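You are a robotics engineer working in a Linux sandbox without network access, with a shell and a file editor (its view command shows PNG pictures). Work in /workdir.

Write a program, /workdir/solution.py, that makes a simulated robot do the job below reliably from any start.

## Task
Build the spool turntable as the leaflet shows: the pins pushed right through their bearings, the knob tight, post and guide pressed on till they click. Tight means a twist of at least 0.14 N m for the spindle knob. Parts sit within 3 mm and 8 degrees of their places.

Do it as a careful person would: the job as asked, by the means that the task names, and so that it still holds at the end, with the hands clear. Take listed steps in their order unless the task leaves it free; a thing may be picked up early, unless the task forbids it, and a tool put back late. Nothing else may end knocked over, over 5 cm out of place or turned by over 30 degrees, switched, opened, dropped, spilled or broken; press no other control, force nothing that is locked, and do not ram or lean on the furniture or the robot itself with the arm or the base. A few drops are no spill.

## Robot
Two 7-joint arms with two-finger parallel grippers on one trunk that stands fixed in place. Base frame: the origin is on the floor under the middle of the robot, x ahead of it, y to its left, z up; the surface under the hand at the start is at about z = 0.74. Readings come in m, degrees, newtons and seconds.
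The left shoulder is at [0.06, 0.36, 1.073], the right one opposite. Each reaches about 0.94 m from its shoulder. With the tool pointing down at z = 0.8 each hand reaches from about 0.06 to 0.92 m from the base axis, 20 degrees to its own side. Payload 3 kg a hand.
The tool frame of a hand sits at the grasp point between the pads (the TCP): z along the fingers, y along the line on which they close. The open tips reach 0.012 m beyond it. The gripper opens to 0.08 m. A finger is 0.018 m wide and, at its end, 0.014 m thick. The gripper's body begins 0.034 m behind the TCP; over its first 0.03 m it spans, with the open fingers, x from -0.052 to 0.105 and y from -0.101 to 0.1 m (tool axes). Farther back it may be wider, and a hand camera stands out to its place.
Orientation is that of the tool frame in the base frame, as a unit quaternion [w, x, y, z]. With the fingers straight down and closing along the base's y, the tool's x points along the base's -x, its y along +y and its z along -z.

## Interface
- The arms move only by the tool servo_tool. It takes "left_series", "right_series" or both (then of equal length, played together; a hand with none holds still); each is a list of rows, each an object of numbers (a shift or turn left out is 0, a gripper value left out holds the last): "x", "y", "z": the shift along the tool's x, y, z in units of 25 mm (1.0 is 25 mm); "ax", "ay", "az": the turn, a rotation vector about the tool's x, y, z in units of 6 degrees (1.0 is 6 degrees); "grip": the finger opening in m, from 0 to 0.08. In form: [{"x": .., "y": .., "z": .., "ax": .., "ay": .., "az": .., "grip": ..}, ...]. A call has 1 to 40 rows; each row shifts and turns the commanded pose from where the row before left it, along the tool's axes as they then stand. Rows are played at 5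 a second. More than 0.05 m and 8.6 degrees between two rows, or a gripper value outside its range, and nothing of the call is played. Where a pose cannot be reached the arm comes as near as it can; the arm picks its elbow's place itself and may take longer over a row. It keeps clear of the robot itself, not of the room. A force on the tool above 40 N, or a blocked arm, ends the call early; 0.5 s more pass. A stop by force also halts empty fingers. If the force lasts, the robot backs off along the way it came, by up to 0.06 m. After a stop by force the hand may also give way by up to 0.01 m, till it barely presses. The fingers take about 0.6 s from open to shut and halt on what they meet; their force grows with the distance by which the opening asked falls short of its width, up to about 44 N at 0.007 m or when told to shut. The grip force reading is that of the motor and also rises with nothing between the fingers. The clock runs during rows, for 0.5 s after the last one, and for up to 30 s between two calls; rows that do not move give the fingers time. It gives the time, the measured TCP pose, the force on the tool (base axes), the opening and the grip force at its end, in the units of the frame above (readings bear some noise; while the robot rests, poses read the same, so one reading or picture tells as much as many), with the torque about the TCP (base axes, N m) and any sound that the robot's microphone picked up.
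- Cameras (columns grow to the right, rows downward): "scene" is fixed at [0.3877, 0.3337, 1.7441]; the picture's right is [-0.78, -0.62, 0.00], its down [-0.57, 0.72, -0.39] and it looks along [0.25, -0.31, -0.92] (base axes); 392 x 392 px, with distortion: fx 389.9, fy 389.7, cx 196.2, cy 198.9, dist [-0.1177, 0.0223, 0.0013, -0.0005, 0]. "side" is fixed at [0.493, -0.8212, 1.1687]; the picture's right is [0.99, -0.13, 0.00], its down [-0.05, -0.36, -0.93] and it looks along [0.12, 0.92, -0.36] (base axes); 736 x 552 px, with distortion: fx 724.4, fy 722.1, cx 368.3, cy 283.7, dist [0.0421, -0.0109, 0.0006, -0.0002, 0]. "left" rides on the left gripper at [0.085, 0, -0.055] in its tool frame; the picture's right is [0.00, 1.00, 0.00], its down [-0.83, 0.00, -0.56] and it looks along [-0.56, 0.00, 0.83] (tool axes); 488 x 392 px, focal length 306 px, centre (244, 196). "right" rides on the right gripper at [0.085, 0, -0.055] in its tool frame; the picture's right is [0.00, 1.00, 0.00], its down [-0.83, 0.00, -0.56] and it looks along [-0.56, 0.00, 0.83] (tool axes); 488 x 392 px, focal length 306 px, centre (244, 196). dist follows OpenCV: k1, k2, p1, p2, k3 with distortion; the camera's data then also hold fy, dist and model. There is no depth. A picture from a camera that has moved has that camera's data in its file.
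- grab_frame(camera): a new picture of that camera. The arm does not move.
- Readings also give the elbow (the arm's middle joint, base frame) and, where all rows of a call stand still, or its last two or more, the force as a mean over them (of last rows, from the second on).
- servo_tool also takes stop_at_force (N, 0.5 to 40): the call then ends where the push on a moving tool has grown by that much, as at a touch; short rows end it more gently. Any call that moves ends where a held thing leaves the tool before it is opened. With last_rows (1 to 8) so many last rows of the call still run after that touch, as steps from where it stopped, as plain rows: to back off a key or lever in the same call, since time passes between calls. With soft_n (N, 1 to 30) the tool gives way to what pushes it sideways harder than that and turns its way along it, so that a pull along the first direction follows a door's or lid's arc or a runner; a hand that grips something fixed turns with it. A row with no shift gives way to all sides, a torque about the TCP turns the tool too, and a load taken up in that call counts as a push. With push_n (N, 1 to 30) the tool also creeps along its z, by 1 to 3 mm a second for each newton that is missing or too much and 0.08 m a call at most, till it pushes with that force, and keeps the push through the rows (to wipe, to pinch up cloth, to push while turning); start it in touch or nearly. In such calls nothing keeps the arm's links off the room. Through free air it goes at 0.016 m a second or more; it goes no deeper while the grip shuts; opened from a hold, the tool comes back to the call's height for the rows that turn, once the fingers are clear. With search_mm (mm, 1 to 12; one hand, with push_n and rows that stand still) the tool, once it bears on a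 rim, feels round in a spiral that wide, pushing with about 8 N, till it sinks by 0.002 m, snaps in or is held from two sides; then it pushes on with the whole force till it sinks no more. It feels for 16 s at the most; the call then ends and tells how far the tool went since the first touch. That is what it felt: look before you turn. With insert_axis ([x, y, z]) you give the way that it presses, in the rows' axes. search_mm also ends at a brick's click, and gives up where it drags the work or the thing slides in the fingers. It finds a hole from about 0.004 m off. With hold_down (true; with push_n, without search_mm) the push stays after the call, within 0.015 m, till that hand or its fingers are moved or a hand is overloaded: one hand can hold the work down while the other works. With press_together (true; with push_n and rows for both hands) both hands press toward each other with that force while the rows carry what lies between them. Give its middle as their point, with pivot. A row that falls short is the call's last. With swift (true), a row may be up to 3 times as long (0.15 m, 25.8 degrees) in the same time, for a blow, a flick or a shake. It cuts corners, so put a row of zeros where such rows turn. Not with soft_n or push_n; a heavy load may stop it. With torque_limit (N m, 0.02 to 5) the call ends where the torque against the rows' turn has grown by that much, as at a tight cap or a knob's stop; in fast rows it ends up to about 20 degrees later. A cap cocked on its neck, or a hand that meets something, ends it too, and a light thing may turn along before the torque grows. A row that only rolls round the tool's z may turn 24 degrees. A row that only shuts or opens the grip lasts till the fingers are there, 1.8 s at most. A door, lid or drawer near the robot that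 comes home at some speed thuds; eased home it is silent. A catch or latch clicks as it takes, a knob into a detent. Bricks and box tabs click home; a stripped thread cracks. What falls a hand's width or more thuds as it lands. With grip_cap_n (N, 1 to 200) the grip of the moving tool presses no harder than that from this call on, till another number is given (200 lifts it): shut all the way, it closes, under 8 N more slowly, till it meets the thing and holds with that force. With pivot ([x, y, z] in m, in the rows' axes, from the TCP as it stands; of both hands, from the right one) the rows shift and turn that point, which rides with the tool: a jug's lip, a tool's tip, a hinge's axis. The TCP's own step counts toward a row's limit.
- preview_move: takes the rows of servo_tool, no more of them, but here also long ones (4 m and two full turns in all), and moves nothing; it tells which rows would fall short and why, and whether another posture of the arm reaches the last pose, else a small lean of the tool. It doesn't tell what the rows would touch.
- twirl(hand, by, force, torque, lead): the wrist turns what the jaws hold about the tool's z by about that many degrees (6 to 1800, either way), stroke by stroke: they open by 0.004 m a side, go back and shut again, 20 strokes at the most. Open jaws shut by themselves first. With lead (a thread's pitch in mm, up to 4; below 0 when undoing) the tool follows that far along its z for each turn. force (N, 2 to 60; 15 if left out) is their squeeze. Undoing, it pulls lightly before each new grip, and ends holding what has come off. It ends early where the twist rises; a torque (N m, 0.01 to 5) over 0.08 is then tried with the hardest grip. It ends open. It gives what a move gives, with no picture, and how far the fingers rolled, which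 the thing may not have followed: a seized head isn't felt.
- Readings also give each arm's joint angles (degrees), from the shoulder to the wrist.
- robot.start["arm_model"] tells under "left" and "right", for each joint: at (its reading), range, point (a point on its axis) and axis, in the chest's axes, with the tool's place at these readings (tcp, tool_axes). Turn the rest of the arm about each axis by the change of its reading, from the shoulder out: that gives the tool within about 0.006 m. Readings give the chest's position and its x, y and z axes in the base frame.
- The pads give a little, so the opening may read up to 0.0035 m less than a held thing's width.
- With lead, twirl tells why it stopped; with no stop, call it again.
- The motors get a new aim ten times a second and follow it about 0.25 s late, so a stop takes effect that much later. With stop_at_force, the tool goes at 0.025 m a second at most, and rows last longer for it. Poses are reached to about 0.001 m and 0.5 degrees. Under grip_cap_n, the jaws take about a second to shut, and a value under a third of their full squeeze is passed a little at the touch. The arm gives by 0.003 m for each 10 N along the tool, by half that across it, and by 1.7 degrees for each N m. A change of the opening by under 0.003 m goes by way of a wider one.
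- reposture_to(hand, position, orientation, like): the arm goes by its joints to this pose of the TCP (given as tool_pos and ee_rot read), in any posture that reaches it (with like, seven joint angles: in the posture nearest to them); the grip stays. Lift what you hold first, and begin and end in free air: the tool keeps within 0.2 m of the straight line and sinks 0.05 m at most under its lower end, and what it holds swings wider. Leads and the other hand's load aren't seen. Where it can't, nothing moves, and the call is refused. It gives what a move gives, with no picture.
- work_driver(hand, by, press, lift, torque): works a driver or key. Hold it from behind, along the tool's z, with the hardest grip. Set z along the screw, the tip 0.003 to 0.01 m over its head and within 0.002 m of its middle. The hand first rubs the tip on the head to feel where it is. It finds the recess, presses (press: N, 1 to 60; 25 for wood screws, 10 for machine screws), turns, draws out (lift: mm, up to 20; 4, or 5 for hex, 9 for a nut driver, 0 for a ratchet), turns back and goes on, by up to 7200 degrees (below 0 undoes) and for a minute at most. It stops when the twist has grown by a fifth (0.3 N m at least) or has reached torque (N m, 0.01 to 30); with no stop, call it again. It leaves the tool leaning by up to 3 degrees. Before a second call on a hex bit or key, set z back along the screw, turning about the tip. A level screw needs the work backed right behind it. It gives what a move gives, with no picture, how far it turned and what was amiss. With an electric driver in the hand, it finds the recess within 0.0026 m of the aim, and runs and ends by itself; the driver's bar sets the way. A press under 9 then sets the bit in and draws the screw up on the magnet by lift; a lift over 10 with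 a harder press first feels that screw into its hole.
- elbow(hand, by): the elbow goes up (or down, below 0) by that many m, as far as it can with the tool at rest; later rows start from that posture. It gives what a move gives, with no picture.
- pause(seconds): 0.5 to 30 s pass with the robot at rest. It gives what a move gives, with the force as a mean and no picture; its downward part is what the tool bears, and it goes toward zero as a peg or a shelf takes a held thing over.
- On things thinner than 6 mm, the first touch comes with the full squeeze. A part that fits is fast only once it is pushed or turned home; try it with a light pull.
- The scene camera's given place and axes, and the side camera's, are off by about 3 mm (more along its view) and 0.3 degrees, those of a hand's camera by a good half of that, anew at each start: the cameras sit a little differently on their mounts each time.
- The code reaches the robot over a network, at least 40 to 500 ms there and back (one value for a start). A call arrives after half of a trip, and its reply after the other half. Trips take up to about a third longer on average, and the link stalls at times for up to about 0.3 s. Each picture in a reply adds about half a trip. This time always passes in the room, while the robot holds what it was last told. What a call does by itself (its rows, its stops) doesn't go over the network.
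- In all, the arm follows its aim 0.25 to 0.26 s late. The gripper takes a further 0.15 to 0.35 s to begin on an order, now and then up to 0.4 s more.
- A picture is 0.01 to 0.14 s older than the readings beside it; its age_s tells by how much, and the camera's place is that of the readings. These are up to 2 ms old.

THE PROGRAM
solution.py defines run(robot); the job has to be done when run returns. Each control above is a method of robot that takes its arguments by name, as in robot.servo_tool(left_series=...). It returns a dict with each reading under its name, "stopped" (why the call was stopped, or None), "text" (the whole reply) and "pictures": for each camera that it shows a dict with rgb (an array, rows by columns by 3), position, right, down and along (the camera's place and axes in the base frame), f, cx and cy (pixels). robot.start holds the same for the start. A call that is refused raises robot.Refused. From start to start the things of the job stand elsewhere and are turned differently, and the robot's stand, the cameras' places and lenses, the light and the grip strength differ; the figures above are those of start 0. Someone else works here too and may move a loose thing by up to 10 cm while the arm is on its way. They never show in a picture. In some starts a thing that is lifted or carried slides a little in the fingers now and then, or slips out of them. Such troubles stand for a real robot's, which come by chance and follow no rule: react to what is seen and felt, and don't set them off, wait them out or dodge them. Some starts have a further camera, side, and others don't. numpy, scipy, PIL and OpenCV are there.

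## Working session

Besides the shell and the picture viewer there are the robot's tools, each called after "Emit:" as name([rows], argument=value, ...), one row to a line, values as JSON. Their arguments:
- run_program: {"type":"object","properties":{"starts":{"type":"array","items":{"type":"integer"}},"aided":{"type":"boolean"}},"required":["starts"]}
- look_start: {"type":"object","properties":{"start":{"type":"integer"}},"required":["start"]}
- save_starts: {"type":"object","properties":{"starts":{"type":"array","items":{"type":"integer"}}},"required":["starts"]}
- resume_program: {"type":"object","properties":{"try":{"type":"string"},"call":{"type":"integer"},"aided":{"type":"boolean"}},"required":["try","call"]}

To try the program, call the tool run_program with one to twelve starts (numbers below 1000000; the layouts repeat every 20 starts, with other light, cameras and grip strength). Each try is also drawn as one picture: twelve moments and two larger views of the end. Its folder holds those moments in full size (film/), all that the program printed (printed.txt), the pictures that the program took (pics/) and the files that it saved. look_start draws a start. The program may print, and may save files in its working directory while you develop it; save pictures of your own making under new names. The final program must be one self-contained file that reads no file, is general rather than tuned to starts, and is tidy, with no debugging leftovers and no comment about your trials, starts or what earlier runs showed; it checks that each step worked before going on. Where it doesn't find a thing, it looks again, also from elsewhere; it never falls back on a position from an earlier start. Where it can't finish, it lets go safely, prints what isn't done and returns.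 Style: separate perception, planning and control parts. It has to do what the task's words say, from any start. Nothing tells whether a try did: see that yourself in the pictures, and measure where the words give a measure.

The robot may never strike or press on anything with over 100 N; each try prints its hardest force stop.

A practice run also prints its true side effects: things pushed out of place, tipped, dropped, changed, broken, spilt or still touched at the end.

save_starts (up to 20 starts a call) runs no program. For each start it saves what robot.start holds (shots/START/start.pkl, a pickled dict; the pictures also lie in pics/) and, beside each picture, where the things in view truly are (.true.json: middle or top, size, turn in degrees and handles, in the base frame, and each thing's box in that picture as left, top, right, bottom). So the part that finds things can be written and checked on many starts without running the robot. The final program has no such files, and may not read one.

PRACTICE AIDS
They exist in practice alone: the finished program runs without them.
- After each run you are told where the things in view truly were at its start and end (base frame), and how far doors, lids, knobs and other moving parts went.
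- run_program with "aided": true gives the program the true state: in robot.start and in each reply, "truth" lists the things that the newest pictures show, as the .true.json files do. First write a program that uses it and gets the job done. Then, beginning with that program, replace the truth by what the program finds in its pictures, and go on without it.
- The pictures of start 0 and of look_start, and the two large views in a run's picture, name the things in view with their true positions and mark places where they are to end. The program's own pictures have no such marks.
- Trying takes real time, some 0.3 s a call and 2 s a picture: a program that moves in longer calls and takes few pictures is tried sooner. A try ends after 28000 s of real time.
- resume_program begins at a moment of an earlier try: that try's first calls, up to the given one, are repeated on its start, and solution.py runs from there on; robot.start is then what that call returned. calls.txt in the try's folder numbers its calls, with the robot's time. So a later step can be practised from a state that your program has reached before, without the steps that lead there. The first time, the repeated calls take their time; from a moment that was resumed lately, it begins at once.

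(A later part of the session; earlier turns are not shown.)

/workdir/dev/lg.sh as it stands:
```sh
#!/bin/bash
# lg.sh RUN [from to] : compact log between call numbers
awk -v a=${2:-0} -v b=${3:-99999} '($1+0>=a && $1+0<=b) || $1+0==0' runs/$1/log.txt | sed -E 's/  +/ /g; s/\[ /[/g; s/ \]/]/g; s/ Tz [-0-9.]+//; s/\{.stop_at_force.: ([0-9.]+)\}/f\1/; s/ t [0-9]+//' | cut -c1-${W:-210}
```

```bash
cd /workdir; wc -l dev/src/*.py dev/debug.py; cat dev/src/g_job.py
```

```text
  237 dev/src/a_geometry.py
  113 dev/src/b_shapes.py
  209 dev/src/c_camera.py
  190 dev/src/d_find.py
  172 dev/src/e_plan.py
  146 dev/src/f_hand.py
  403 dev/src/g_job.py
   70 dev/debug.py
 1540 total


# ======================================================================================
# The job
# ======================================================================================

class Bench:
    """Takes the hands and their cameras round the table and keeps track of what is on it."""

    def __init__(self, robot):
        self.hands = [Hand(robot, name) for name in ("right", "left")]
        self.planner = Planner()
        self.leads, self.rounds = {}, 0
        self.work, self.base, self.done = BASE, None, []

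    def travel(self, hand, goal, opening=None):
        """Take a hand to a pose over the top of everything, with the other one out of the way."""
        for other in self.hands:
            if other is not hand:
                self.park(other)
        hand.move(*self.planner.route(hand.arm, hand.aim, goal, hand.travel_height),
                  opening=opening)

    def park(self, hand):
        if hand.pose.gap(hand.arm.rest)[0] > 0.02:
            hand.move(*self.planner.route(hand.arm, hand.aim, hand.arm.rest, hand.travel_height))

    def rise(self, hand):
        if hand.aim.p[2] < hand.travel_height - 5 * MM:
            hand.move(Pose((*hand.aim.p[:2], hand.travel_height), hand.aim.R), stride=0.012)

    def look_from(self, hand, pose):
        self.rise(hand)
        pose = pose.shifted(max(hand.travel_height - pose.p[2], 0) * Z)
        self.travel(hand, self.planner.eased(hand.arm, pose), None if hand.load else WIDE_OPEN)
        return hand.look()

    def nearer_hand(self, *points):
        return min(self.hands, key=lambda hand: sum(
            np.linalg.norm((point - hand.arm.shoulder)[:2]) ** 6 for point in points))

    def get_bearings(self):
        """Find the leaflet, the true places of the cameras and the base."""
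        hand = self.hands[0]
        self.planner.leaflet = find_leaflet(
            [self.look_from(hand, pointing_down((0.44, y, TABLE + 0.29), lean=-10))
             for y in (-0.08, 0.04, 0.16)], TABLE)
        pictures = self.look_round()
        for hand, views in pictures.items():
            hand.mount, _ = find_mount(views)
            hand.cast = np.median([colour_cast(view) for view in views], axis=0)
            for view in views:
                view.recalibrate(hand.mount, hand.cast)
        self.take_stock(pictures)
        self.locate_base()

    def look_round(self):
        self.rounds += 1
        return {hand: [self.look_from(hand, pose)
                       for pose in survey_poses(hand.arm.side, self.rounds - 1)]
                for hand in self.hands if not hand.load}

    def take_stock(self, pictures):
        """List for the base and each kind of part still needed where it may be."""
        kinds = {self.work} | {FAR_ROLLER if step.part is ROLLER else step.part
                               for step in STEPS[len(self.done):]}
        found = {part: distinct([sighting for views in pictures.values() for view in views
                                 for sighting in self.spot(view, part)]) for part in kinds}
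        sure = [(part.shape, found[part][0].pose) for part in kinds
                if part.colour != GREY and found[part] and found[part][0].score > 0.45]
        self.leads = {part.name: [sighting.pose for sighting in found[part] if part.colour != GREY
                                  or not any(lies_on(sighting.pose.p, *body) for body in sure)][:6]
                      for part in kinds}

    def spot(self, view, part):
        """What looks like a loose part of this kind in a picture, best first."""
        seats = [(self.base @ step.seat).p for step in self.done if step.part.name == part.name]
        leaflet = self.planner.leaflet

        def wanted(point):
            return (min(np.linalg.norm((point - hand.arm.shoulder)[:2]) for hand in self.hands) < 0.9
                    and not (leaflet and leaflet.hides(point, view.camera.p))
                    and all(np.linalg.norm((point - seat)[:2]) > 20 * MM for seat in seats))
        return [found for found in detect(view, part, TABLE + 3 * MM, wanted) if found.score > 0.25]

    def search(self, part):
        """Places where the part may be, likeliest first, with a new look round as they run out."""
        for again in range(3):
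            if again:
                self.take_stock(self.look_round())
            while self.leads[part.name]:
                yield self.leads[part.name].pop(0)

    def locate_base(self):
        for lead in itertools.chain([self.base] if self.base else [], self.search(self.work)):
            free = [hand for hand in self.hands if not hand.load or hand.load.part is not PLATTER]
            hand = max(free, key=lambda hand: hand.pose.gap(hand.arm.rest)[0])
            view = self.look_from(hand, viewpoint(lead.p, 0.33, lean=15))
            found = self.spot(view, self.work)
            if found and found[0].score > 0.35:
                self.base = found[0].pose
                return
        raise Setback("the base is nowhere to be seen")

    def track_base(self, views, loads=()):
        """Refit the base to new pictures. Tells whether it is still about where it was."""
        pose, support = fit_pose(self.work.shape, self.base, views, leeway(5, 5, 2, 0, 0, 3),
                                 (8, 5, 3, 2, 1.5, 1.5))
        if support > 0.42:
            self.base = pose
        return support > 0.42

    def obstacles(self, part):
        """Points on the tall things that the hand's body has to stay above."""
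        points = [self.base(self.work.shape.points)]
        if part is not POST and not any(step.part is POST for step in self.done):
            points += [Pose((*lead.p[:2], TABLE + 7.5 * MM))(POST.shape.points)
                       for lead in self.leads[POST.name][:1]]
        return np.vstack(points)

    def add(self, step):
        """Note that a part is in place: it belongs to the base from now on."""
        shape = step.part.shape
        solids = placed((shape.core or shape).solids, step.seat)
        self.work = replace(self.work, shape=Shape(self.work.shape.solids + solids))
        if step.part is PLATTER:
            self.work = replace(self.work, colour=TEAL)
        self.done.append(step)


class Job:
    """Builds the turntable step by step."""

    ATTEMPTS = 6

    def __init__(self, robot):
        self.bench = Bench(robot)
        self.planner = self.bench.planner
        self.fitters = {ROLLER.name: self.lay_on, PIN.name: self.slide_in,
                        PLATTER.name: self.lay_on, BEARING.name: self.press_in,
                        COLLAR.name: self.lay_on, KNOB.name: self.screw_on,
                        POST.name: self.click_on, GUIDE.name: self.click_on}

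    def run(self):
        try:
            self.bench.get_bearings()
            for step in STEPS[len(self.bench.done):]:
                self.install(step)
        except Setback as setback:
            print(f"Stopped: {setback}.")
        self.withdraw()
        left = [step.name for step in STEPS[len(self.bench.done):]]
        print(f"Not done: {', '.join(left)}." if left else "The turntable is built.")

    def install(self, step):
        bench = self.bench
        for _ in range(self.ATTEMPTS):
            try:
                hand = next((hand for hand in bench.hands if hand.load), None) or self.fetch(step)
                self.fitters[step.part.name](hand, step, self.bring(hand, step))
                self.confirm(hand, step)
                bench.add(step)
                return
            except Setback as setback:
                print(f"{step.name}: {setback}; trying again.")
                self.regroup()
        raise Setback(f"{step.name} failed {self.ATTEMPTS} times")

    def regroup(self):
        for hand in self.bench.hands:
            if hand.load:
                hand.play([{}] * 3)
            if hand.load and hand.width < 0.5 * hand.load.part.width * MM:
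                self.bench.leads[hand.load.part.name].insert(0, Pose((*hand.pose.p[:2], TABLE)))
                hand.load = None
            self.bench.rise(hand)

    def withdraw(self):
        for hand in self.bench.hands:
            self.bench.rise(hand)
            self.bench.park(hand)

    # Taking a part

    def fetch(self, step):
        """Find the part for a step and take it. Gives the hand that holds it."""
        bench, part = self.bench, step.part
        for lead in bench.search(part):
            hand = bench.nearer_hand(lead.p, bench.base.p)
            self.make_room(hand, step)
            plan = self.size_up(hand, step, lead)
            if plan:
                bench.leads[part.name].insert(0, plan[0])
                self.take(hand, part, *plan)
                bench.leads[part.name] = [other for other in bench.leads[part.name]
                                          if other.gap(plan[0])[0] > 20 * MM]
                return hand
        raise Setback(f"no {part.name} is to be seen")

    def size_up(self, hand, step, lead):
        """Look from two sides at what lies at a lead. Gives its pose and a grasp, or None."""
        bench, part = self.bench, step.part
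        distance = 0.15 + 0.7 * np.ptp(part.shape.points, axis=0).max()
        yaw = wrap(lead.yaw, 180) if part is ROLLER else 0

        def look(pose, side):
            return bench.look_from(hand, viewpoint(pose(part.shape.middle), distance, yaw)
                                   @ at(y=80 * side * hand.arm.side))
        first = look(lead, 1)
        found = bench.spot(first, part)
        if not found:
            return None
        pose = max(found, key=lambda sighting: sighting.score - 5 * sighting.pose.gap(lead)[0]).pose
        if pose.gap(lead)[0] > 30 * MM:
            first = look(pose, 1)
        views = [first, look(pose, -1)]
        sighting = refine(part, pose, views)
        if sighting.score < 0.33 or sighting.pose.p[2] < TABLE - 5 * MM:
            return None
        return sighting.pose, self.planner.best_grasp(
            hand.arm, part, sighting.pose, bench.obstacles(part),
            np.vstack([clutter(view, part, sighting.pose) for view in views]),
            lambda grip: self.planner.best_seat(hand.arm, step, bench.base, grip)[1])

    def take(self, hand, part, pose, grasp):
        self.bench.travel(hand, grasp.raised(30), (part.width + 12) * MM)
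        now, support = fit_pose(part.shape, pose, [hand.look()], leeway(1, 1, 0, 0, 0, 0))
        if support < 0.35:
            raise Setback(f"the {part.name} is no longer where it was seen")
        grasp = grasp.shifted(now.p - pose.p)
        if hand.probe(grasp.raised(14), stride=4 * MM):
            raise Setback("the hand met something on the way down")
        hand.settle(grasp.raised(14))
        if hand.probe(grasp, stride=2 * MM):
            if hand.pose.p[2] > grasp.p[2] + 4 * MM:
                raise Setback("the hand met something on the way down")
            hand.move(hand.aim.raised(1))
        hand.set_opening(0)
        if abs(hand.width / MM - part.width) > 2:
            hand.release()
            raise Setback(f"the jaws did not close on the {part.name}")
        grip = pointing_down(hand.pose.p, grasp.yaw).inv() @ now
        hand.load = Load(part, Pose(grip.p * (1, 0, 1), grip.R), now)

    def make_room(self, hand, step):
        """Slide the base by its spindle if a step is awkward to reach where it stands."""
        bench = self.bench
        if not self.planner.base_shift(bench.base, [(hand.arm, step)], np.zeros((0, 3))).any():
            return
        mover = bench.nearer_hand(bench.base.p)
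        view = bench.look_from(mover, viewpoint(bench.base.p, 0.36, lean=25))
        if not bench.track_base([view]):
            bench.locate_base()
            raise Setback("the base had been moved")
        work = [(hand.arm, step)] + [(other.arm, STEPS[6]) for other in bench.hands]
        shift = self.planner.base_shift(bench.base, work, clutter(view, bench.work, bench.base))
        grasp = self.planner.best_grasp(mover.arm, BASE, bench.base, np.zeros((0, 3)),
                                        np.zeros((0, 3)), lambda grip: 0)
        bench.travel(mover, grasp.raised(20), 0.045)
        if not bench.track_base([mover.look()]) or mover.probe(grasp, stride=2 * MM):
            raise Setback("the spindle is not where it was seen")
        mover.set_opening(0)
        mover.probe(mover.aim.shifted(shift), force=6, stride=4 * MM)
        bench.base = bench.base.shifted((mover.pose.p - grasp.p) * (1, 1, 0))
        mover.release()
        bench.locate_base()

    # Putting it in

    def bring(self, hand, step):
        """Carry the load to just short of its seat, by sight. Gives the seat's pose."""
        bench, load = self.bench, hand.load
        bench.rise(hand)
        for _ in range(3):
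            seat, _ = self.planner.best_seat(hand.arm, step, bench.base, load.grip)

            def ready():
                return bench.base @ seat @ at(*step.lead) @ load.grip.inv()
            middle = ready().p if step.part in (POST, GUIDE) else bench.base.p
            overview = bench.look_from(hand, Pose(middle, ready().R))
            self.check_load(hand, overview)
            if bench.track_base([overview]):
                bench.travel(hand, ready().raised(12))
                if hand.probe(ready(), stride=3 * MM):
                    raise Setback("the hand met something on the way down")
                near = hand.look()
                self.check_load(hand, near)
                if bench.track_base([overview, near]):
                    hand.settle(ready())
                    return bench.base @ seat
            bench.locate_base()
        raise Setback("the base does not show where it should")

    def check_load(self, hand, view):
        load = hand.load
        load.grip = fit_held(view, load.part, load.grip).pose
        view.held = [(load.part.shape, view.tool @ load.grip)]

    def sink(self, hand, step, seat, slack=2.0):
        """Lower the load till it, or the fingertips, rest within slack (mm) of where they should."""
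        goal = seat @ hand.load.grip.inv()
        goal = goal.shifted(max(self.bench.base.p[2] + step.ledge * MM + TIP - goal.p[2], 0) * Z)
        if not hand.probe(goal.raised(-3.5)):
            raise Setback("nothing bears the part at its place")
        if hand.pose.p[2] > goal.p[2] + slack * MM:
            hand.bear_down(6, [{}] * 4, search_mm=3)
        if hand.pose.p[2] > goal.p[2] + slack * MM:
            raise Setback("the part does not go down")

    def lay_on(self, hand, step, seat):
        self.sink(hand, step, seat)
        hand.move(hand.aim.raised(0.7))
        hand.release()

    def press_in(self, hand, step, seat):
        """Start the bearing in its pocket, then push it home with the fingertips."""
        self.lay_on(hand, step, seat)
        hand.move(Pose(seat.p + 30 * MM * Z, hand.aim.R), stride=4 * MM)
        hand.set_opening(13 * MM)
        hand.probe(Pose(seat.p + 14 * MM * Z, hand.aim.R), force=8)

    def slide_in(self, hand, step, seat):
        """Start the pin in its hole, then push it through while bearing on the light base."""
        bench, goal = self.bench, seat @ hand.load.grip.inv()

        def slide(millimetres):
            hand.bear_down(3, [{}] * 2 + rows_along(
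                goal, [goal.shifted(millimetres * MM * seat.x)], 1.5 * MM))
        for short in (25, 22):
            hand.move(goal.shifted(-short * MM * seat.x))
        hand.probe(goal.shifted(-16 * MM * seat.x))
        if hand.probe(hand.aim.raised(-4)):
            slide(16)
            hand.probe(hand.aim.shifted(((goal.p - hand.pose.p) @ seat.x + 2 * MM) * seat.x))
            view = hand.look()
            self.check_load(hand, view)
            seen = bench.track_base([view])
            short = ((bench.base @ step.seat).p - view.tool(hand.load.grip.p)) @ seat.x / MM
            if seen and short < 1.5:
                hand.release()
                return
            slide(min(short - 17, -1))
        hand.move(hand.aim.shifted(-10 * MM * seat.x), stride=2 * MM)
        raise Setback("the pin did not go through")

    def click_on(self, hand, step, seat):
        hand.clicked = False
        self.sink(hand, step, seat, slack=7)
        for force in (12, 22):
            hand.probe(hand.aim.raised(-16), force=force, stride=2 * MM)
            if hand.clicked:
                break
        else:
            raise Setback("there was no click")
        hand.release()

    def screw_on(self, hand, step, seat):
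        """Turn the knob down stroke by stroke, bearing on it so that the base stays put."""
        self.sink(hand, step, seat.raised(8.3), slack=1.5)
        arm, snug = hand.arm, False
        for _ in range(16):
            if snug and hand.bear_down(20, [{}] * 5 + [{"az": 0.25}] * 30, torque_limit=0.24):
                hand.release()
                self.bench.locate_base()
                return
            rows = [{"az": 3.75}] * int((arm.twist(hand.pose) + arm.TWIST + 10) / 22.5)
            snug = hand.bear_down(8, [{}] * 2 + rows + [{}] * 2, torque_limit=0.09)
            hand.release()
            axis = hand.pose.p
            hand.roll(-45 * int((arm.TWIST + 10 - arm.twist(hand.pose)) / 45))
            hand.move(pointing_down((*axis[:2], seat(KNOB.grip_point[2] * MM * Z)[2]),
                                    hand.pose.yaw))
            hand.set_opening(0)
            if abs(hand.width / MM - KNOB.width) > 3:
                hand.release()
                raise Setback("the knob has come off the spindle")
        hand.release()
        raise Setback("the knob does not get tight")

    def confirm(self, hand, step):
        """Look whether the part sits in its place."""
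        bench, part = self.bench, step.part
        for _ in range(2):
            seat = bench.base @ step.seat
            view = bench.look_from(hand, Pose(seat.p if part in (POST, GUIDE) else bench.base.p,
                                              hand.aim.R))
            view.held = [(part.shape, seat)]
            if bench.track_base([view]):
                break
            bench.locate_base()
        view.held = [(bench.work.shape, bench.base)]
        seat = bench.base @ step.seat
        play = np.where(step.lead, 3, 0.3)
        pose, support = max((fit_pose(part.shape, seat @ at(yaw=yaw), [view],
                                      leeway(*play, 0, 0, 5, seat.R))
                             for yaw in (range(0, part.period, 9) if part is KNOB else [0])),
                            key=lambda fit: fit[1])
        if support < 0.5 or pose.gap(seat)[0] > 3 * MM:
            raise Setback("the part does not show in its place")


def run(robot):
    Job(robot).run()
```

```bash
cd /workdir; cat dev/src/f_hand.py; cat dev/lq.sh dev/mk.sh
```

```text
# ======================================================================================
# Control
# ======================================================================================

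WIDE_OPEN = 0.08
TIP = 12 * MM
GIVE = 0.3 * MM


class Setback(Exception):
    """Something went wrong that another attempt may mend."""


@dataclass
class Load:
    part: Part
    grip: Pose      # the part's pose in the tool frame
    origin: Pose    # where it was taken from


def rows_along(start, poses, stride):
    """Servo rows of at most that stride which lead from start through the poses."""
    rows = []
    for goal in poses:
        distance, angle = start.gap(goal)
        count = int(max(distance / stride, angle / 8.5)) + 1
        stops = [start.toward(goal, n / count) for n in range(count + 1)]
        for before, after in zip(stops, stops[1:]):
            change = before.inv() @ after
            values = np.r_[change.p / 0.025, np.degrees(rotvec(change.R)) / 6]
            rows.append(dict(zip(("x", "y", "z", "ax", "ay", "az"), values.tolist())))
        start = goal
    return rows


class Hand:
    """One arm with its gripper and camera."""

    def __init__(self, robot, name):
        self.robot, self.name, self.reply = robot, name, robot.start
        self.arm = Arm(robot.start, name)
        self.mount, self.cast, self.bias = NOMINAL_MOUNT, 1.0, np.zeros(3)
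        self.aim = self.pose
        self.load, self.clicked = None, False

    def reading(self, what):
        return self.reply[f"{self.name}_{what}"]

    @property
    def pose(self):
        orientation = Rotation.from_quat(np.roll(self.reading("ee_rot"), -1))
        return Pose(self.reading("tool_pos") + self.bias, orientation.as_matrix())

    @property
    def width(self):
        return self.reading("width")

    @property
    def travel_height(self):
        """The height at which the fingers and their load pass over everything on the table."""
        hang = self.load.grip(self.load.part.shape.points)[:, 2].max() if self.load else 0
        return TABLE + TALLEST + max(hang, TIP)

    def look(self):
        """A new picture. Its camera data place the tool better than the readings do."""
        picture = self.robot.grab_frame(camera=self.name)["pictures"][self.name]
        view = View(picture, self.width, self.mount, self.cast)
        change = view.tool.p - self.pose.p
        self.bias, self.aim = self.bias + change, self.aim.shifted(change)
        return view

    def play(self, rows, **options):
        """Play servo rows. Tells whether they were stopped early."""
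        for first in range(0, len(rows), 40):
            self.reply = self.robot.servo_tool(**{f"{self.name}_series": rows[first:first + 40]},
                                               **options)
            self.clicked |= any(sound in str(self.reply.get("heard"))
                                for sound in ("snap", "click"))
            if self.reply["stopped"]:
                return True
        return False

    def move(self, *poses, stride=0.045, opening=None):
        """Go through the poses in free air."""
        rows = rows_along(self.aim, poses, stride)
        if opening is not None:
            rows[0]["grip"] = opening
        trust = min(0.3 + self.aim.gap(poses[-1])[0] / 0.15, 1)
        if self.play(rows):
            self.aim = self.pose
            raise Setback(self.reply["stopped"])
        miss, askew = poses[-1].gap(self.pose)
        self.aim = Pose(poses[-1].toward(self.pose, trust if miss < 2.5 * MM else 1).p,
                        poses[-1].toward(self.pose, 0.3 if askew < 1.5 else 1).R)

    def settle(self, goal):
        """Go to a pose close by, and correct what the arm misses it by."""
        for _ in range(3):
            self.move(goal, stride=0.01)
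            if self.pose.gap(goal)[0] < 0.8 * MM:
                return
        if self.pose.gap(goal)[0] > 4 * MM:
            raise Setback("the hand does not get to where it is sent")

    def probe(self, goal, force=3.0, stride=1.2 * MM):
        """Go slowly toward a pose. Tells whether a touch, felt twice at one place, ended it."""
        touch = None
        for _ in range(5):
            start = self.aim
            if not self.play(rows_along(start, [goal], stride), stop_at_force=force):
                self.aim = goal
                return False
            if "as much as was asked" not in self.reply["stopped"]:
                self.aim = self.pose
                raise Setback(self.reply["stopped"])
            way = goal.p - start.p
            self.aim = start.toward(goal, np.clip((self.pose.p - start.p) @ way / (way @ way + 1e-9),
                                                  0, 1))
            if touch and touch.gap(self.pose)[0] < 1 * MM:
                break
            touch = self.pose
        return True

    def bear_down(self, force, rows, **options):
        """Play rows while pushing along the fingers, then ease off. Tells if they were stopped."""
        stopped = self.play(rows, push_n=force, **options)
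        pushing = max(self.reading("wrist_force")[2], 0)
        self.aim = self.pose
        if pushing > 1.5:
            self.play([{"z": -pushing * GIVE / 0.025}])
        return stopped

    def roll(self, degrees):
        """Turn the tool clockwise about its fingers, in free air."""
        count = int(abs(degrees) / 23) + 1
        self.play([{"az": degrees / count / 6}] * count)
        self.aim = self.pose

    def set_opening(self, opening):
        self.play([{"grip": float(np.clip(opening, 0, WIDE_OPEN))}])

    def release(self):
        self.set_opening(self.width + 9 * MM)
        self.load = None
#!/bin/bash
dev/lg.sh "$@" | grep -v "move<travel\|move<park\|move<rise\|move<settle\| spot " | cut -c1-${W:-150}
#!/bin/bash
# mk.sh [final | MAX_SETBACKS [state.pk]]
cd /workdir/dev
if [ "$1" = final ]; then cat src/*.py > ../solution.py
else cat src/*.py debug.py > ../solution.py; echo "MAX_SETBACKS=${1:-3}" >> ../solution.py
 if [ -n "$2" ]; then echo "RESUME='/workdir/$2'" >> ../solution.py; python3 -c "import pickle;print('resume at call',pickle.load(open('/workdir/$2','rb'))['calls'])"; else echo "RESUME=None" >> ../solution.py; fi
fi
python3 -c "exec(open('/workdir/solution.py').read())"
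```

```bash
cd /workdir; cat dev/src/d_find.py dev/src/e_plan.py
```

```text
# ======================================================================================
# Perception: finding things
# ======================================================================================

@dataclass
class Sighting:
    pose: Pose
    score: float


def colour_share(view, part, pose, others=()):
    """The share of a body's unhidden outline in which the picture has the part's colour."""
    corners = view.project(pose(part.shape.points))
    low, high = np.clip([corners.min(0), corners.max(0)], 0, view.size - 1)
    pixels = np.stack(np.meshgrid(*np.linspace(low, high, 24).T), -1).reshape(-1, 2)
    inside = view.covered(pixels, part.shape, pose, -0.5 * MM)
    for shape, place in [(view.fingers, view.tool), *others]:
        inside &= ~view.covered(pixels, shape, place)
    columns, rows = np.round(pixels[inside]).astype(int).T
    return float(view.mask(part.colour)[rows, columns].mean()) if inside.sum() > 10 else 0.0


def rate(view, part, pose):
    """How well a picture bears out a part that lies in the open at this pose (0 to 1)."""
    _, pixels, normals = view.visible_edges(part.shape, pose)
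    if len(pixels) < 15 or colour_share(view, part, pose) < part.coloured:
        return 0.0
    gaps, strengths = view.nearest_edges(pixels, normals, 1.5)
    found = pixels + gaps[:, None] * normals
    clear = np.sqrt(view.edge_merit(found, normals, 0)[:, 0, 0])
    merit = weakest_way(clear * (np.abs(gaps) < 1) * (strengths > 0), normals)
    return float(merit * min(1, view.shows(pose(part.shape.points)).mean() / 0.8))


def slide_onto_edges(view, shape, pose, reach):
    """The level shift of a body that lays its edges on those of the picture best."""
    _, pixels, normals = view.visible_edges(shape, pose)
    if len(pixels) < 15:
        return Sighting(pose, 0.0)
    shift, merit = view.best_shift(pixels, normals, reach)
    middle = pose(shape.solids[0].pose.p)
    return Sighting(pose.shifted(view.on_level(view.project(middle) + shift, middle[2]) - middle),
                    merit)


def best(sightings):
    return max(sightings, key=lambda sighting: sighting.score)


def distinct(sightings, apart=12 * MM):
    kept = []
    for sighting in sorted(sightings, key=lambda sighting: -sighting.score):
        if all(sighting.pose.gap(other.pose)[0] > apart for other in kept):
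            kept.append(sighting)
    return kept


def detect(view, part, floor, wanted):
    """All places in a picture that look like the part, best first. wanted(point) narrows them."""
    tile = 25
    marks = view.mask(part.colour)
    if part.colour == GREY:
        marks &= view.edge_maps.max(0) > 0.4
    if part.colour != CREAM:
        marks = cv2.dilate(cv2.medianBlur(marks.astype(np.uint8), 3), np.ones((tile, tile)))
    marks = cv2.morphologyEx(marks.astype(np.uint8), cv2.MORPH_CLOSE, np.ones((tile, tile)))
    seeds = np.argwhere(marks[tile // 2::tile, tile // 2::tile])[:, ::-1] * tile + tile // 2
    middle = part.shape.solids[0].pose.p
    outline = part.shape.core or part.shape
    rough = [best(slide_onto_edges(view, outline, Pose(spot - middle, turn(Z, yaw)), tile // 2 + 1)
                  for yaw in ([0] if part.shape.core else range(0, part.period, 20)))
             for spot in view.on_level(seeds, floor + middle[2]) if wanted(spot)]
    span = np.hypot(*part.shape.points[:, :2].T).max()
    yaws = np.arange(0, max(part.period, 1), min(np.degrees(5 * MM / span), 7.5))
    found = []
    for guess in distinct(rough)[:3 if span > 0.05 else 14]:
        pose = slide_onto_edges(view, outline, guess.pose, 6).pose
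        pose = best(slide_onto_edges(view, part.shape, pose @ at(yaw=yaw), 3) for yaw in yaws).pose
        pose, _ = fit_pose(part.shape, pose, [view], leeway(5, 5, 2, 0, 0, 8 * bool(part.period)),
                           (3, 2, 1.5))
        if wanted(pose.p):
            found.append(Sighting(pose, rate(view, part, pose)))
    return distinct(found)


def lies_on(point, shape, pose):
    """Whether a point is within a body's outline as seen from above."""
    spot = pose.inv()(point) * (1, 1, 0)
    return bool(shape.hides(spot[None], spot + Z, 6 * MM)[0])


def refine(part, pose, views):
    """Place a part that stands in the open from two pictures, the first of which found it."""
    first, second = views
    middle = pose(part.shape.middle)
    along_sight = [pose.shifted(first.on_level(first.project(middle), middle[2] + rise) - middle)
                   for rise in np.arange(-8, 8.1, 2) * MM]
    pose = max(along_sight, key=lambda guess: slide_onto_edges(second, part.shape, guess, 3).score)
    pose = max((pose @ at(yaw=yaw) for yaw in np.arange(0, max(part.period, 1), 7.5)),
               key=lambda guess: sum(slide_onto_edges(view, part.shape, guess, 4).score
                                     for view in views))
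    pose, _ = fit_pose(part.shape, pose, views, leeway(5, 5, 5, 0, 0, 8 * bool(part.period)))
    return Sighting(pose, min(rate(view, part, pose) for view in views))


def edge_support(view, shape, pose, others=(), near=None):
    """The share of a body's visible edges, or of those near a point, that the picture has too."""
    places, pixels, normals = view.visible_edges(shape, pose, others)
    if near is not None:
        close = np.linalg.norm(places - near, axis=1) < 30 * MM
        pixels, normals = pixels[close], normals[close]
    if len(pixels) < 8:
        return 0.0
    gaps, strengths = view.nearest_edges(pixels, normals, 1.5)
    return float(np.mean((np.abs(gaps) < 1) & (strengths > 4)))


def fit_held(view, part, grip):
    """Where a part sits between the fingers now, given where it sat (poses in the tool frame)."""
    pose, support = fit_pose(part.shape, view.tool @ grip, [view],
                             leeway(1.5, 0.4, 0.2, 0, 0, 0, view.tool.R))
    return Sighting(view.tool.inv() @ pose, support)


def clutter(view, part, pose):
    """Points on the floor where the picture shows the edge of something other than the part."""
    light = np.log(cv2.medianBlur(view.rgb, 5).mean(2, dtype=np.float32) + 10)
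    light = cv2.GaussianBlur(light, (0, 0), 1)
    slope = np.hypot(cv2.Sobel(light, -1, 1, 0), cv2.Sobel(light, -1, 0, 1)) / 8
    pixels = np.argwhere(slope[::2, ::2] > 0.05)[:, ::-1] * 2
    pixels = pixels[~view.covered(pixels, part.shape, pose, 2.5 * MM)
                    & ~view.covered(pixels, view.fingers, view.tool, 3 * MM)]
    return view.on_level(pixels, pose.p[2] + 4 * MM)


def stereo_points(first, second):
    """Corners of one picture, placed in space by where a like picture shows them."""
    greys = [view.smooth.mean(2) for view in (first, second)]
    patch = np.stack(np.meshgrid(np.arange(-4, 5), np.arange(-4, 5)), -1).reshape(-1, 2)

    def patches(grey, pixels):
        grid = (pixels[:, None] + patch).astype(np.float32)
        values = cv2.remap(grey, grid[..., 0], grid[..., 1], cv2.INTER_LINEAR)
        return unit(values - values.mean(1, keepdims=True))

    points = []
    for corner in cv2.goodFeaturesToTrack(greys[0], 900, 0.01, 4):
        line = first.camera.p + first.rays(corner) / np.linspace(1.2, 6, 500)[:, None]
        likeness = patches(greys[1], second.project(line)) @ patches(greys[0], corner)[0]
        if likeness.max() > 0.88:
            points.append(line[likeness.argmax()])
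    return np.reshape(points, (-1, 3))


class Leaflet:
    """The sheet that leans behind the work, with the room under it, as an obstacle."""

    WIDTH = 0.42

    def __init__(self, points):
        self.origin = points.mean(0)
        normal = np.linalg.svd(points - self.origin)[2][2]
        self.normal = normal * np.sign(normal[2])
        self.across = unit(np.cross(Z, self.normal))
        printed = np.percentile((points - self.origin) @ self.across, (1, 99))
        self.ends = printed + np.array([-1, 1]) * np.clip(self.WIDTH - np.ptp(printed), 0.02, 0.08)

    def clearances(self, points):
        offsets = points - self.origin
        spread = offsets @ self.across
        return np.max([offsets @ self.normal, self.ends[0] - spread, spread - self.ends[1]], axis=0)

    def hides(self, point, eye):
        """Whether the line of sight to a point passes through the sheet."""
        return self.clearances(np.linspace(point, eye, 20)).min() < -5 * MM


def find_leaflet(views, table):
    """The leaning plane that holds most of what stands out above the table, if there is one."""
    points = np.vstack([stereo_points(*pair) for pair in zip(views, views[1:])])
    points = points[points[:, 2] > table + 0.02]
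    sheet = points[:0]
    for yaw, lean in itertools.product(range(-50, 51, 2), range(20, 41, 4)):
        depths = points @ (turn(Z, yaw) @ turn(Y, lean) @ X)
        near = np.abs(depths[:, None] - depths) < 5 * MM
        if len(points) and near.sum(1).max() > len(sheet):
            sheet = points[near[near.sum(1).argmax()]]
    return Leaflet(sheet) if len(sheet) >= 30 else None


# ======================================================================================
# Planning
# ======================================================================================

TABLE = 0.74
TALLEST = 92 * MM
HAND_BODY = Shape([Box((-24, 24), (-104, 104), (-33.5, -100)),
                   Box((0, 110), (-20, 20), (-46, -100))])
HAND_POINTS = np.vstack([HAND_BODY.points, finger_shape(0.06).points])


@dataclass(frozen=True)
class Step:
    """One part's place in the turntable."""
    name: str
    part: Part
    seat: Pose          # where the part ends up, in the base's frame
    lead: tuple         # the way from there to where it is just clear, in its own frame (mm)
    ledge: float = 0.0  # the height at which the fingertips land on the work (mm)


STEPS = ([Step(f"bearing {n + 1} in its fork", ROLLER, at(yaw=angle) @ at(FORK_RADIUS, 0, 10.5, 90),
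               (0, 0, 23), 29.4) for n, angle in enumerate(FORK_ANGLES)]
         + [Step(f"pin {n + 1} through its bearing", PIN, at(yaw=angle) @ at(69.6, 0, 15, 180),
                 (-28, 0, 0)) for n, angle in enumerate(FORK_ANGLES)]
         + [Step("platter on the spindle", PLATTER, at(z=32.3), (0, 0, 36)),
            Step("bearing in the hub", BEARING, at(z=46.2), (0, 0, 23), 52.3),
            Step("collar over the hub", COLLAR, at(z=37.2), (0, 0, 19)),
            Step("knob tight on the spindle", KNOB, at(z=53.7), (0, 0, 15)),
            Step("post clicked into its socket", POST, at(SOCKET_RADIUS, 0, 7.8), (0, 0, 17)),
            Step("guide clicked onto the post", GUIDE, at(SOCKET_RADIUS, 0, 58.3), (0, 0, 17))])


def pointing_down(point, yaw=0.0, lean=0.0):
    """A tool pose with the fingers down; with a lean, the camera looks down more steeply."""
    return Pose(point, turn(Z, yaw) @ turn(Y, 180 + lean))


def viewpoint(target, distance, yaw=0.0, lean=0.0):
    """The tool pose at which its camera looks at a point from that distance."""
    tool = pointing_down(target, yaw, lean)
    return tool.shifted(-tool.R @ NOMINAL_MOUNT(distance * Z))


def survey_poses(side, round_number):
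    """Viewpoints that cover one half of the table; each round looks from other places."""
    xs, ys = (((0.46, 0.68), (0.14, 0.41)), ((0.36, 0.55, 0.74), (0.05, 0.29, 0.52)))[
        round_number % 2]
    return [viewpoint((x, side * y, TABLE), 0.28, -side * 12 * (round_number % 4), 20)
            for n, y in enumerate(ys) for x in (xs if n % 2 == 0 else xs[::-1])]


class Arm:
    """What one arm can do with its tool pointing down."""

    NEAREST, FARTHEST, TWIST = 0.28, 0.77, 135

    def __init__(self, start, name):
        model = start["arm_model"][name]
        self.shoulder = np.add(start["chest position"], model["point"][0])
        self.side = int(np.sign(self.shoulder[1]))
        self.middle = np.mean(model["range"][-1]) * np.sign(model["axis"][-1][2])
        self.rest = pointing_down(self.shoulder + (0.3, 0.17 * self.side, -0.03))

    def outreach(self, tool):
        """The level way from the shoulder to the wrist."""
        return (tool((0, 0, -0.21)) - self.shoulder) * (1, 1, 0)

    def overreach(self, tool):
        """How far the wrist is beyond its easy range; below 0 if it is too close."""
        reach = np.linalg.norm(self.outreach(tool))
        return reach - np.clip(reach, self.NEAREST, self.FARTHEST)

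    def twist(self, tool):
        """How far the last joint is from the middle of its range, anticlockwise."""
        return wrap(tool.yaw - heading(self.outreach(tool)) - self.middle)

    def sweep(self, start, goal):
        """Poses along a straight move that turns the way the last joint can."""
        spin = (self.twist(goal) - self.twist(start)
                + heading(self.outreach(goal)) - heading(self.outreach(start)))
        unspun = Pose(goal.p, turn(Z, -spin) @ goal.R)
        distance, lean = start.gap(unspun)
        count = int(max(distance / 0.04, np.hypot(spin, lean) / 8)) + 1
        return [start.toward(unspun, share).nudged(np.r_[0, 0, 0, np.radians(share * spin) * Z])
                for share in np.arange(1, count + 1) / count]


class Planner:
    """Chooses tool poses and routes that are in easy reach and clear of the leaflet."""

    def __init__(self):
        self.leaflet = None

    def clearance(self, tool):
        return self.leaflet.clearances(tool(HAND_POINTS)).min() if self.leaflet else 1.0

    def cramp(self, arm, tool):
        """0 for a pose with room to spare, about 1 where it gets tight and more beyond."""
        return ((arm.overreach(tool) / 0.015) ** 2
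                + (max(abs(arm.twist(tool)) - arm.TWIST, 0) / 10) ** 2
                + (max(0.025 - self.clearance(tool), 0) / 0.012) ** 2)

    def cost(self, arm, tool):
        return self.cramp(arm, tool) + 0.2 * (tool.yaw / 180) ** 2 + 0.1 * (
            arm.twist(tool) / 180) ** 2

    def eased(self, arm, tool):
        """A pose like this one that is in easy reach and clear of the leaflet."""
        tool = tool.shifted(-arm.overreach(tool) * unit(arm.outreach(tool)))
        while self.clearance(tool) < 0.025:
            tool = tool.shifted(5 * MM * self.leaflet.normal)
        return tool

    def route(self, arm, start, goal, height):
        """Up to that height, across and down to the goal."""
        up, over = (pose.shifted(max(height - pose.p[2], 0) * Z) for pose in (start, goal))
        return [up, *(self.eased(arm, pose) for pose in arm.sweep(up, over)), over, goal]

    def best_seat(self, arm, step, base, grip):
        """Of the like ways to seat a part held so, the easiest and its cost."""
        def cost(seat):
            tool = base @ seat @ at(*step.lead) @ grip.inv()
            if step.part is KNOB:
                return self.cramp(arm, tool) + abs(arm.twist(tool) - arm.TWIST) / 180
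            return self.cost(arm, tool)
        seat = min((step.seat @ at(yaw=yaw) for yaw in range(0, 360, step.part.period or 15)),
                   key=cost)
        return seat, cost(seat)

    def best_grasp(self, arm, part, pose, obstacles, litter, later_cost):
        """The tool pose at which to take a part.

        The hand's body stays above the obstacle points, if need be with a slight tilt or a higher
        grip, and the fingers stay beside the litter points. later_cost(grip) tells how hard it
        will be to use the part when it is held so.
        """
        options = []
        for yaw in np.arange(part.grip_phase, 360, part.grip_step):
            upright = pose @ pointing_down(np.array(part.grip_point) * MM, yaw)
            near = np.abs(upright.inv()(litter)) / MM
            trodden = (near[:, 0] < 13) & (np.abs(near[:, 1] - part.width / 2 - 12) < 12)
            cost = (self.cost(arm, upright) + later_cost(upright.inv() @ pose)
                    + 0.03 * trodden.sum())
            for rise, tilt in itertools.product(range(6), (0, -6, 6)):
                tool = upright.raised(rise) @ Pose(R=turn(X, tilt))
                fouls = HAND_BODY.hides(tool.inv()(obstacles), 10 * Z, 0).any()
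                options.append((cost + 0.4 * rise + 0.15 * abs(tilt) + 20 * fouls, tool))
        return min(options, key=lambda option: option[0])[1]

    def base_shift(self, base, work, litter):
        """The least slide of the base over free table that gives the arms room for the work.

        work lists (arm, step) for what is still to be done.
        """
        def cost(shift):
            moved = base.shifted(shift)
            worst = max(min(self.cramp(arm, moved @ step.seat @ at(*step.lead) @ pointing_down(
                np.array(step.part.grip_point) * MM, step.part.grip_phase + yaw))
                for yaw in (0, 180)) for arm, step in work)
            swept = np.count_nonzero(footprint(moved, litter) & ~footprint(base, litter))
            return worst + np.linalg.norm(shift) / 0.03 + 0.5 * shift.any() + 0.03 * swept
        return min([np.zeros(3)] + [length * turn(Z, way) @ X for way in range(0, 360, 20)
                                    for length in np.arange(0.015, 0.14, 0.015)], key=cost)


def footprint(base, points):
    """Which of the points lie under the base or just beside it."""
    x, y, _ = base.inv()(points).T / MM
    return (np.hypot(x, y) < 88) | ((x > 0) & (x < 148) & (np.abs(y) < 26))
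```

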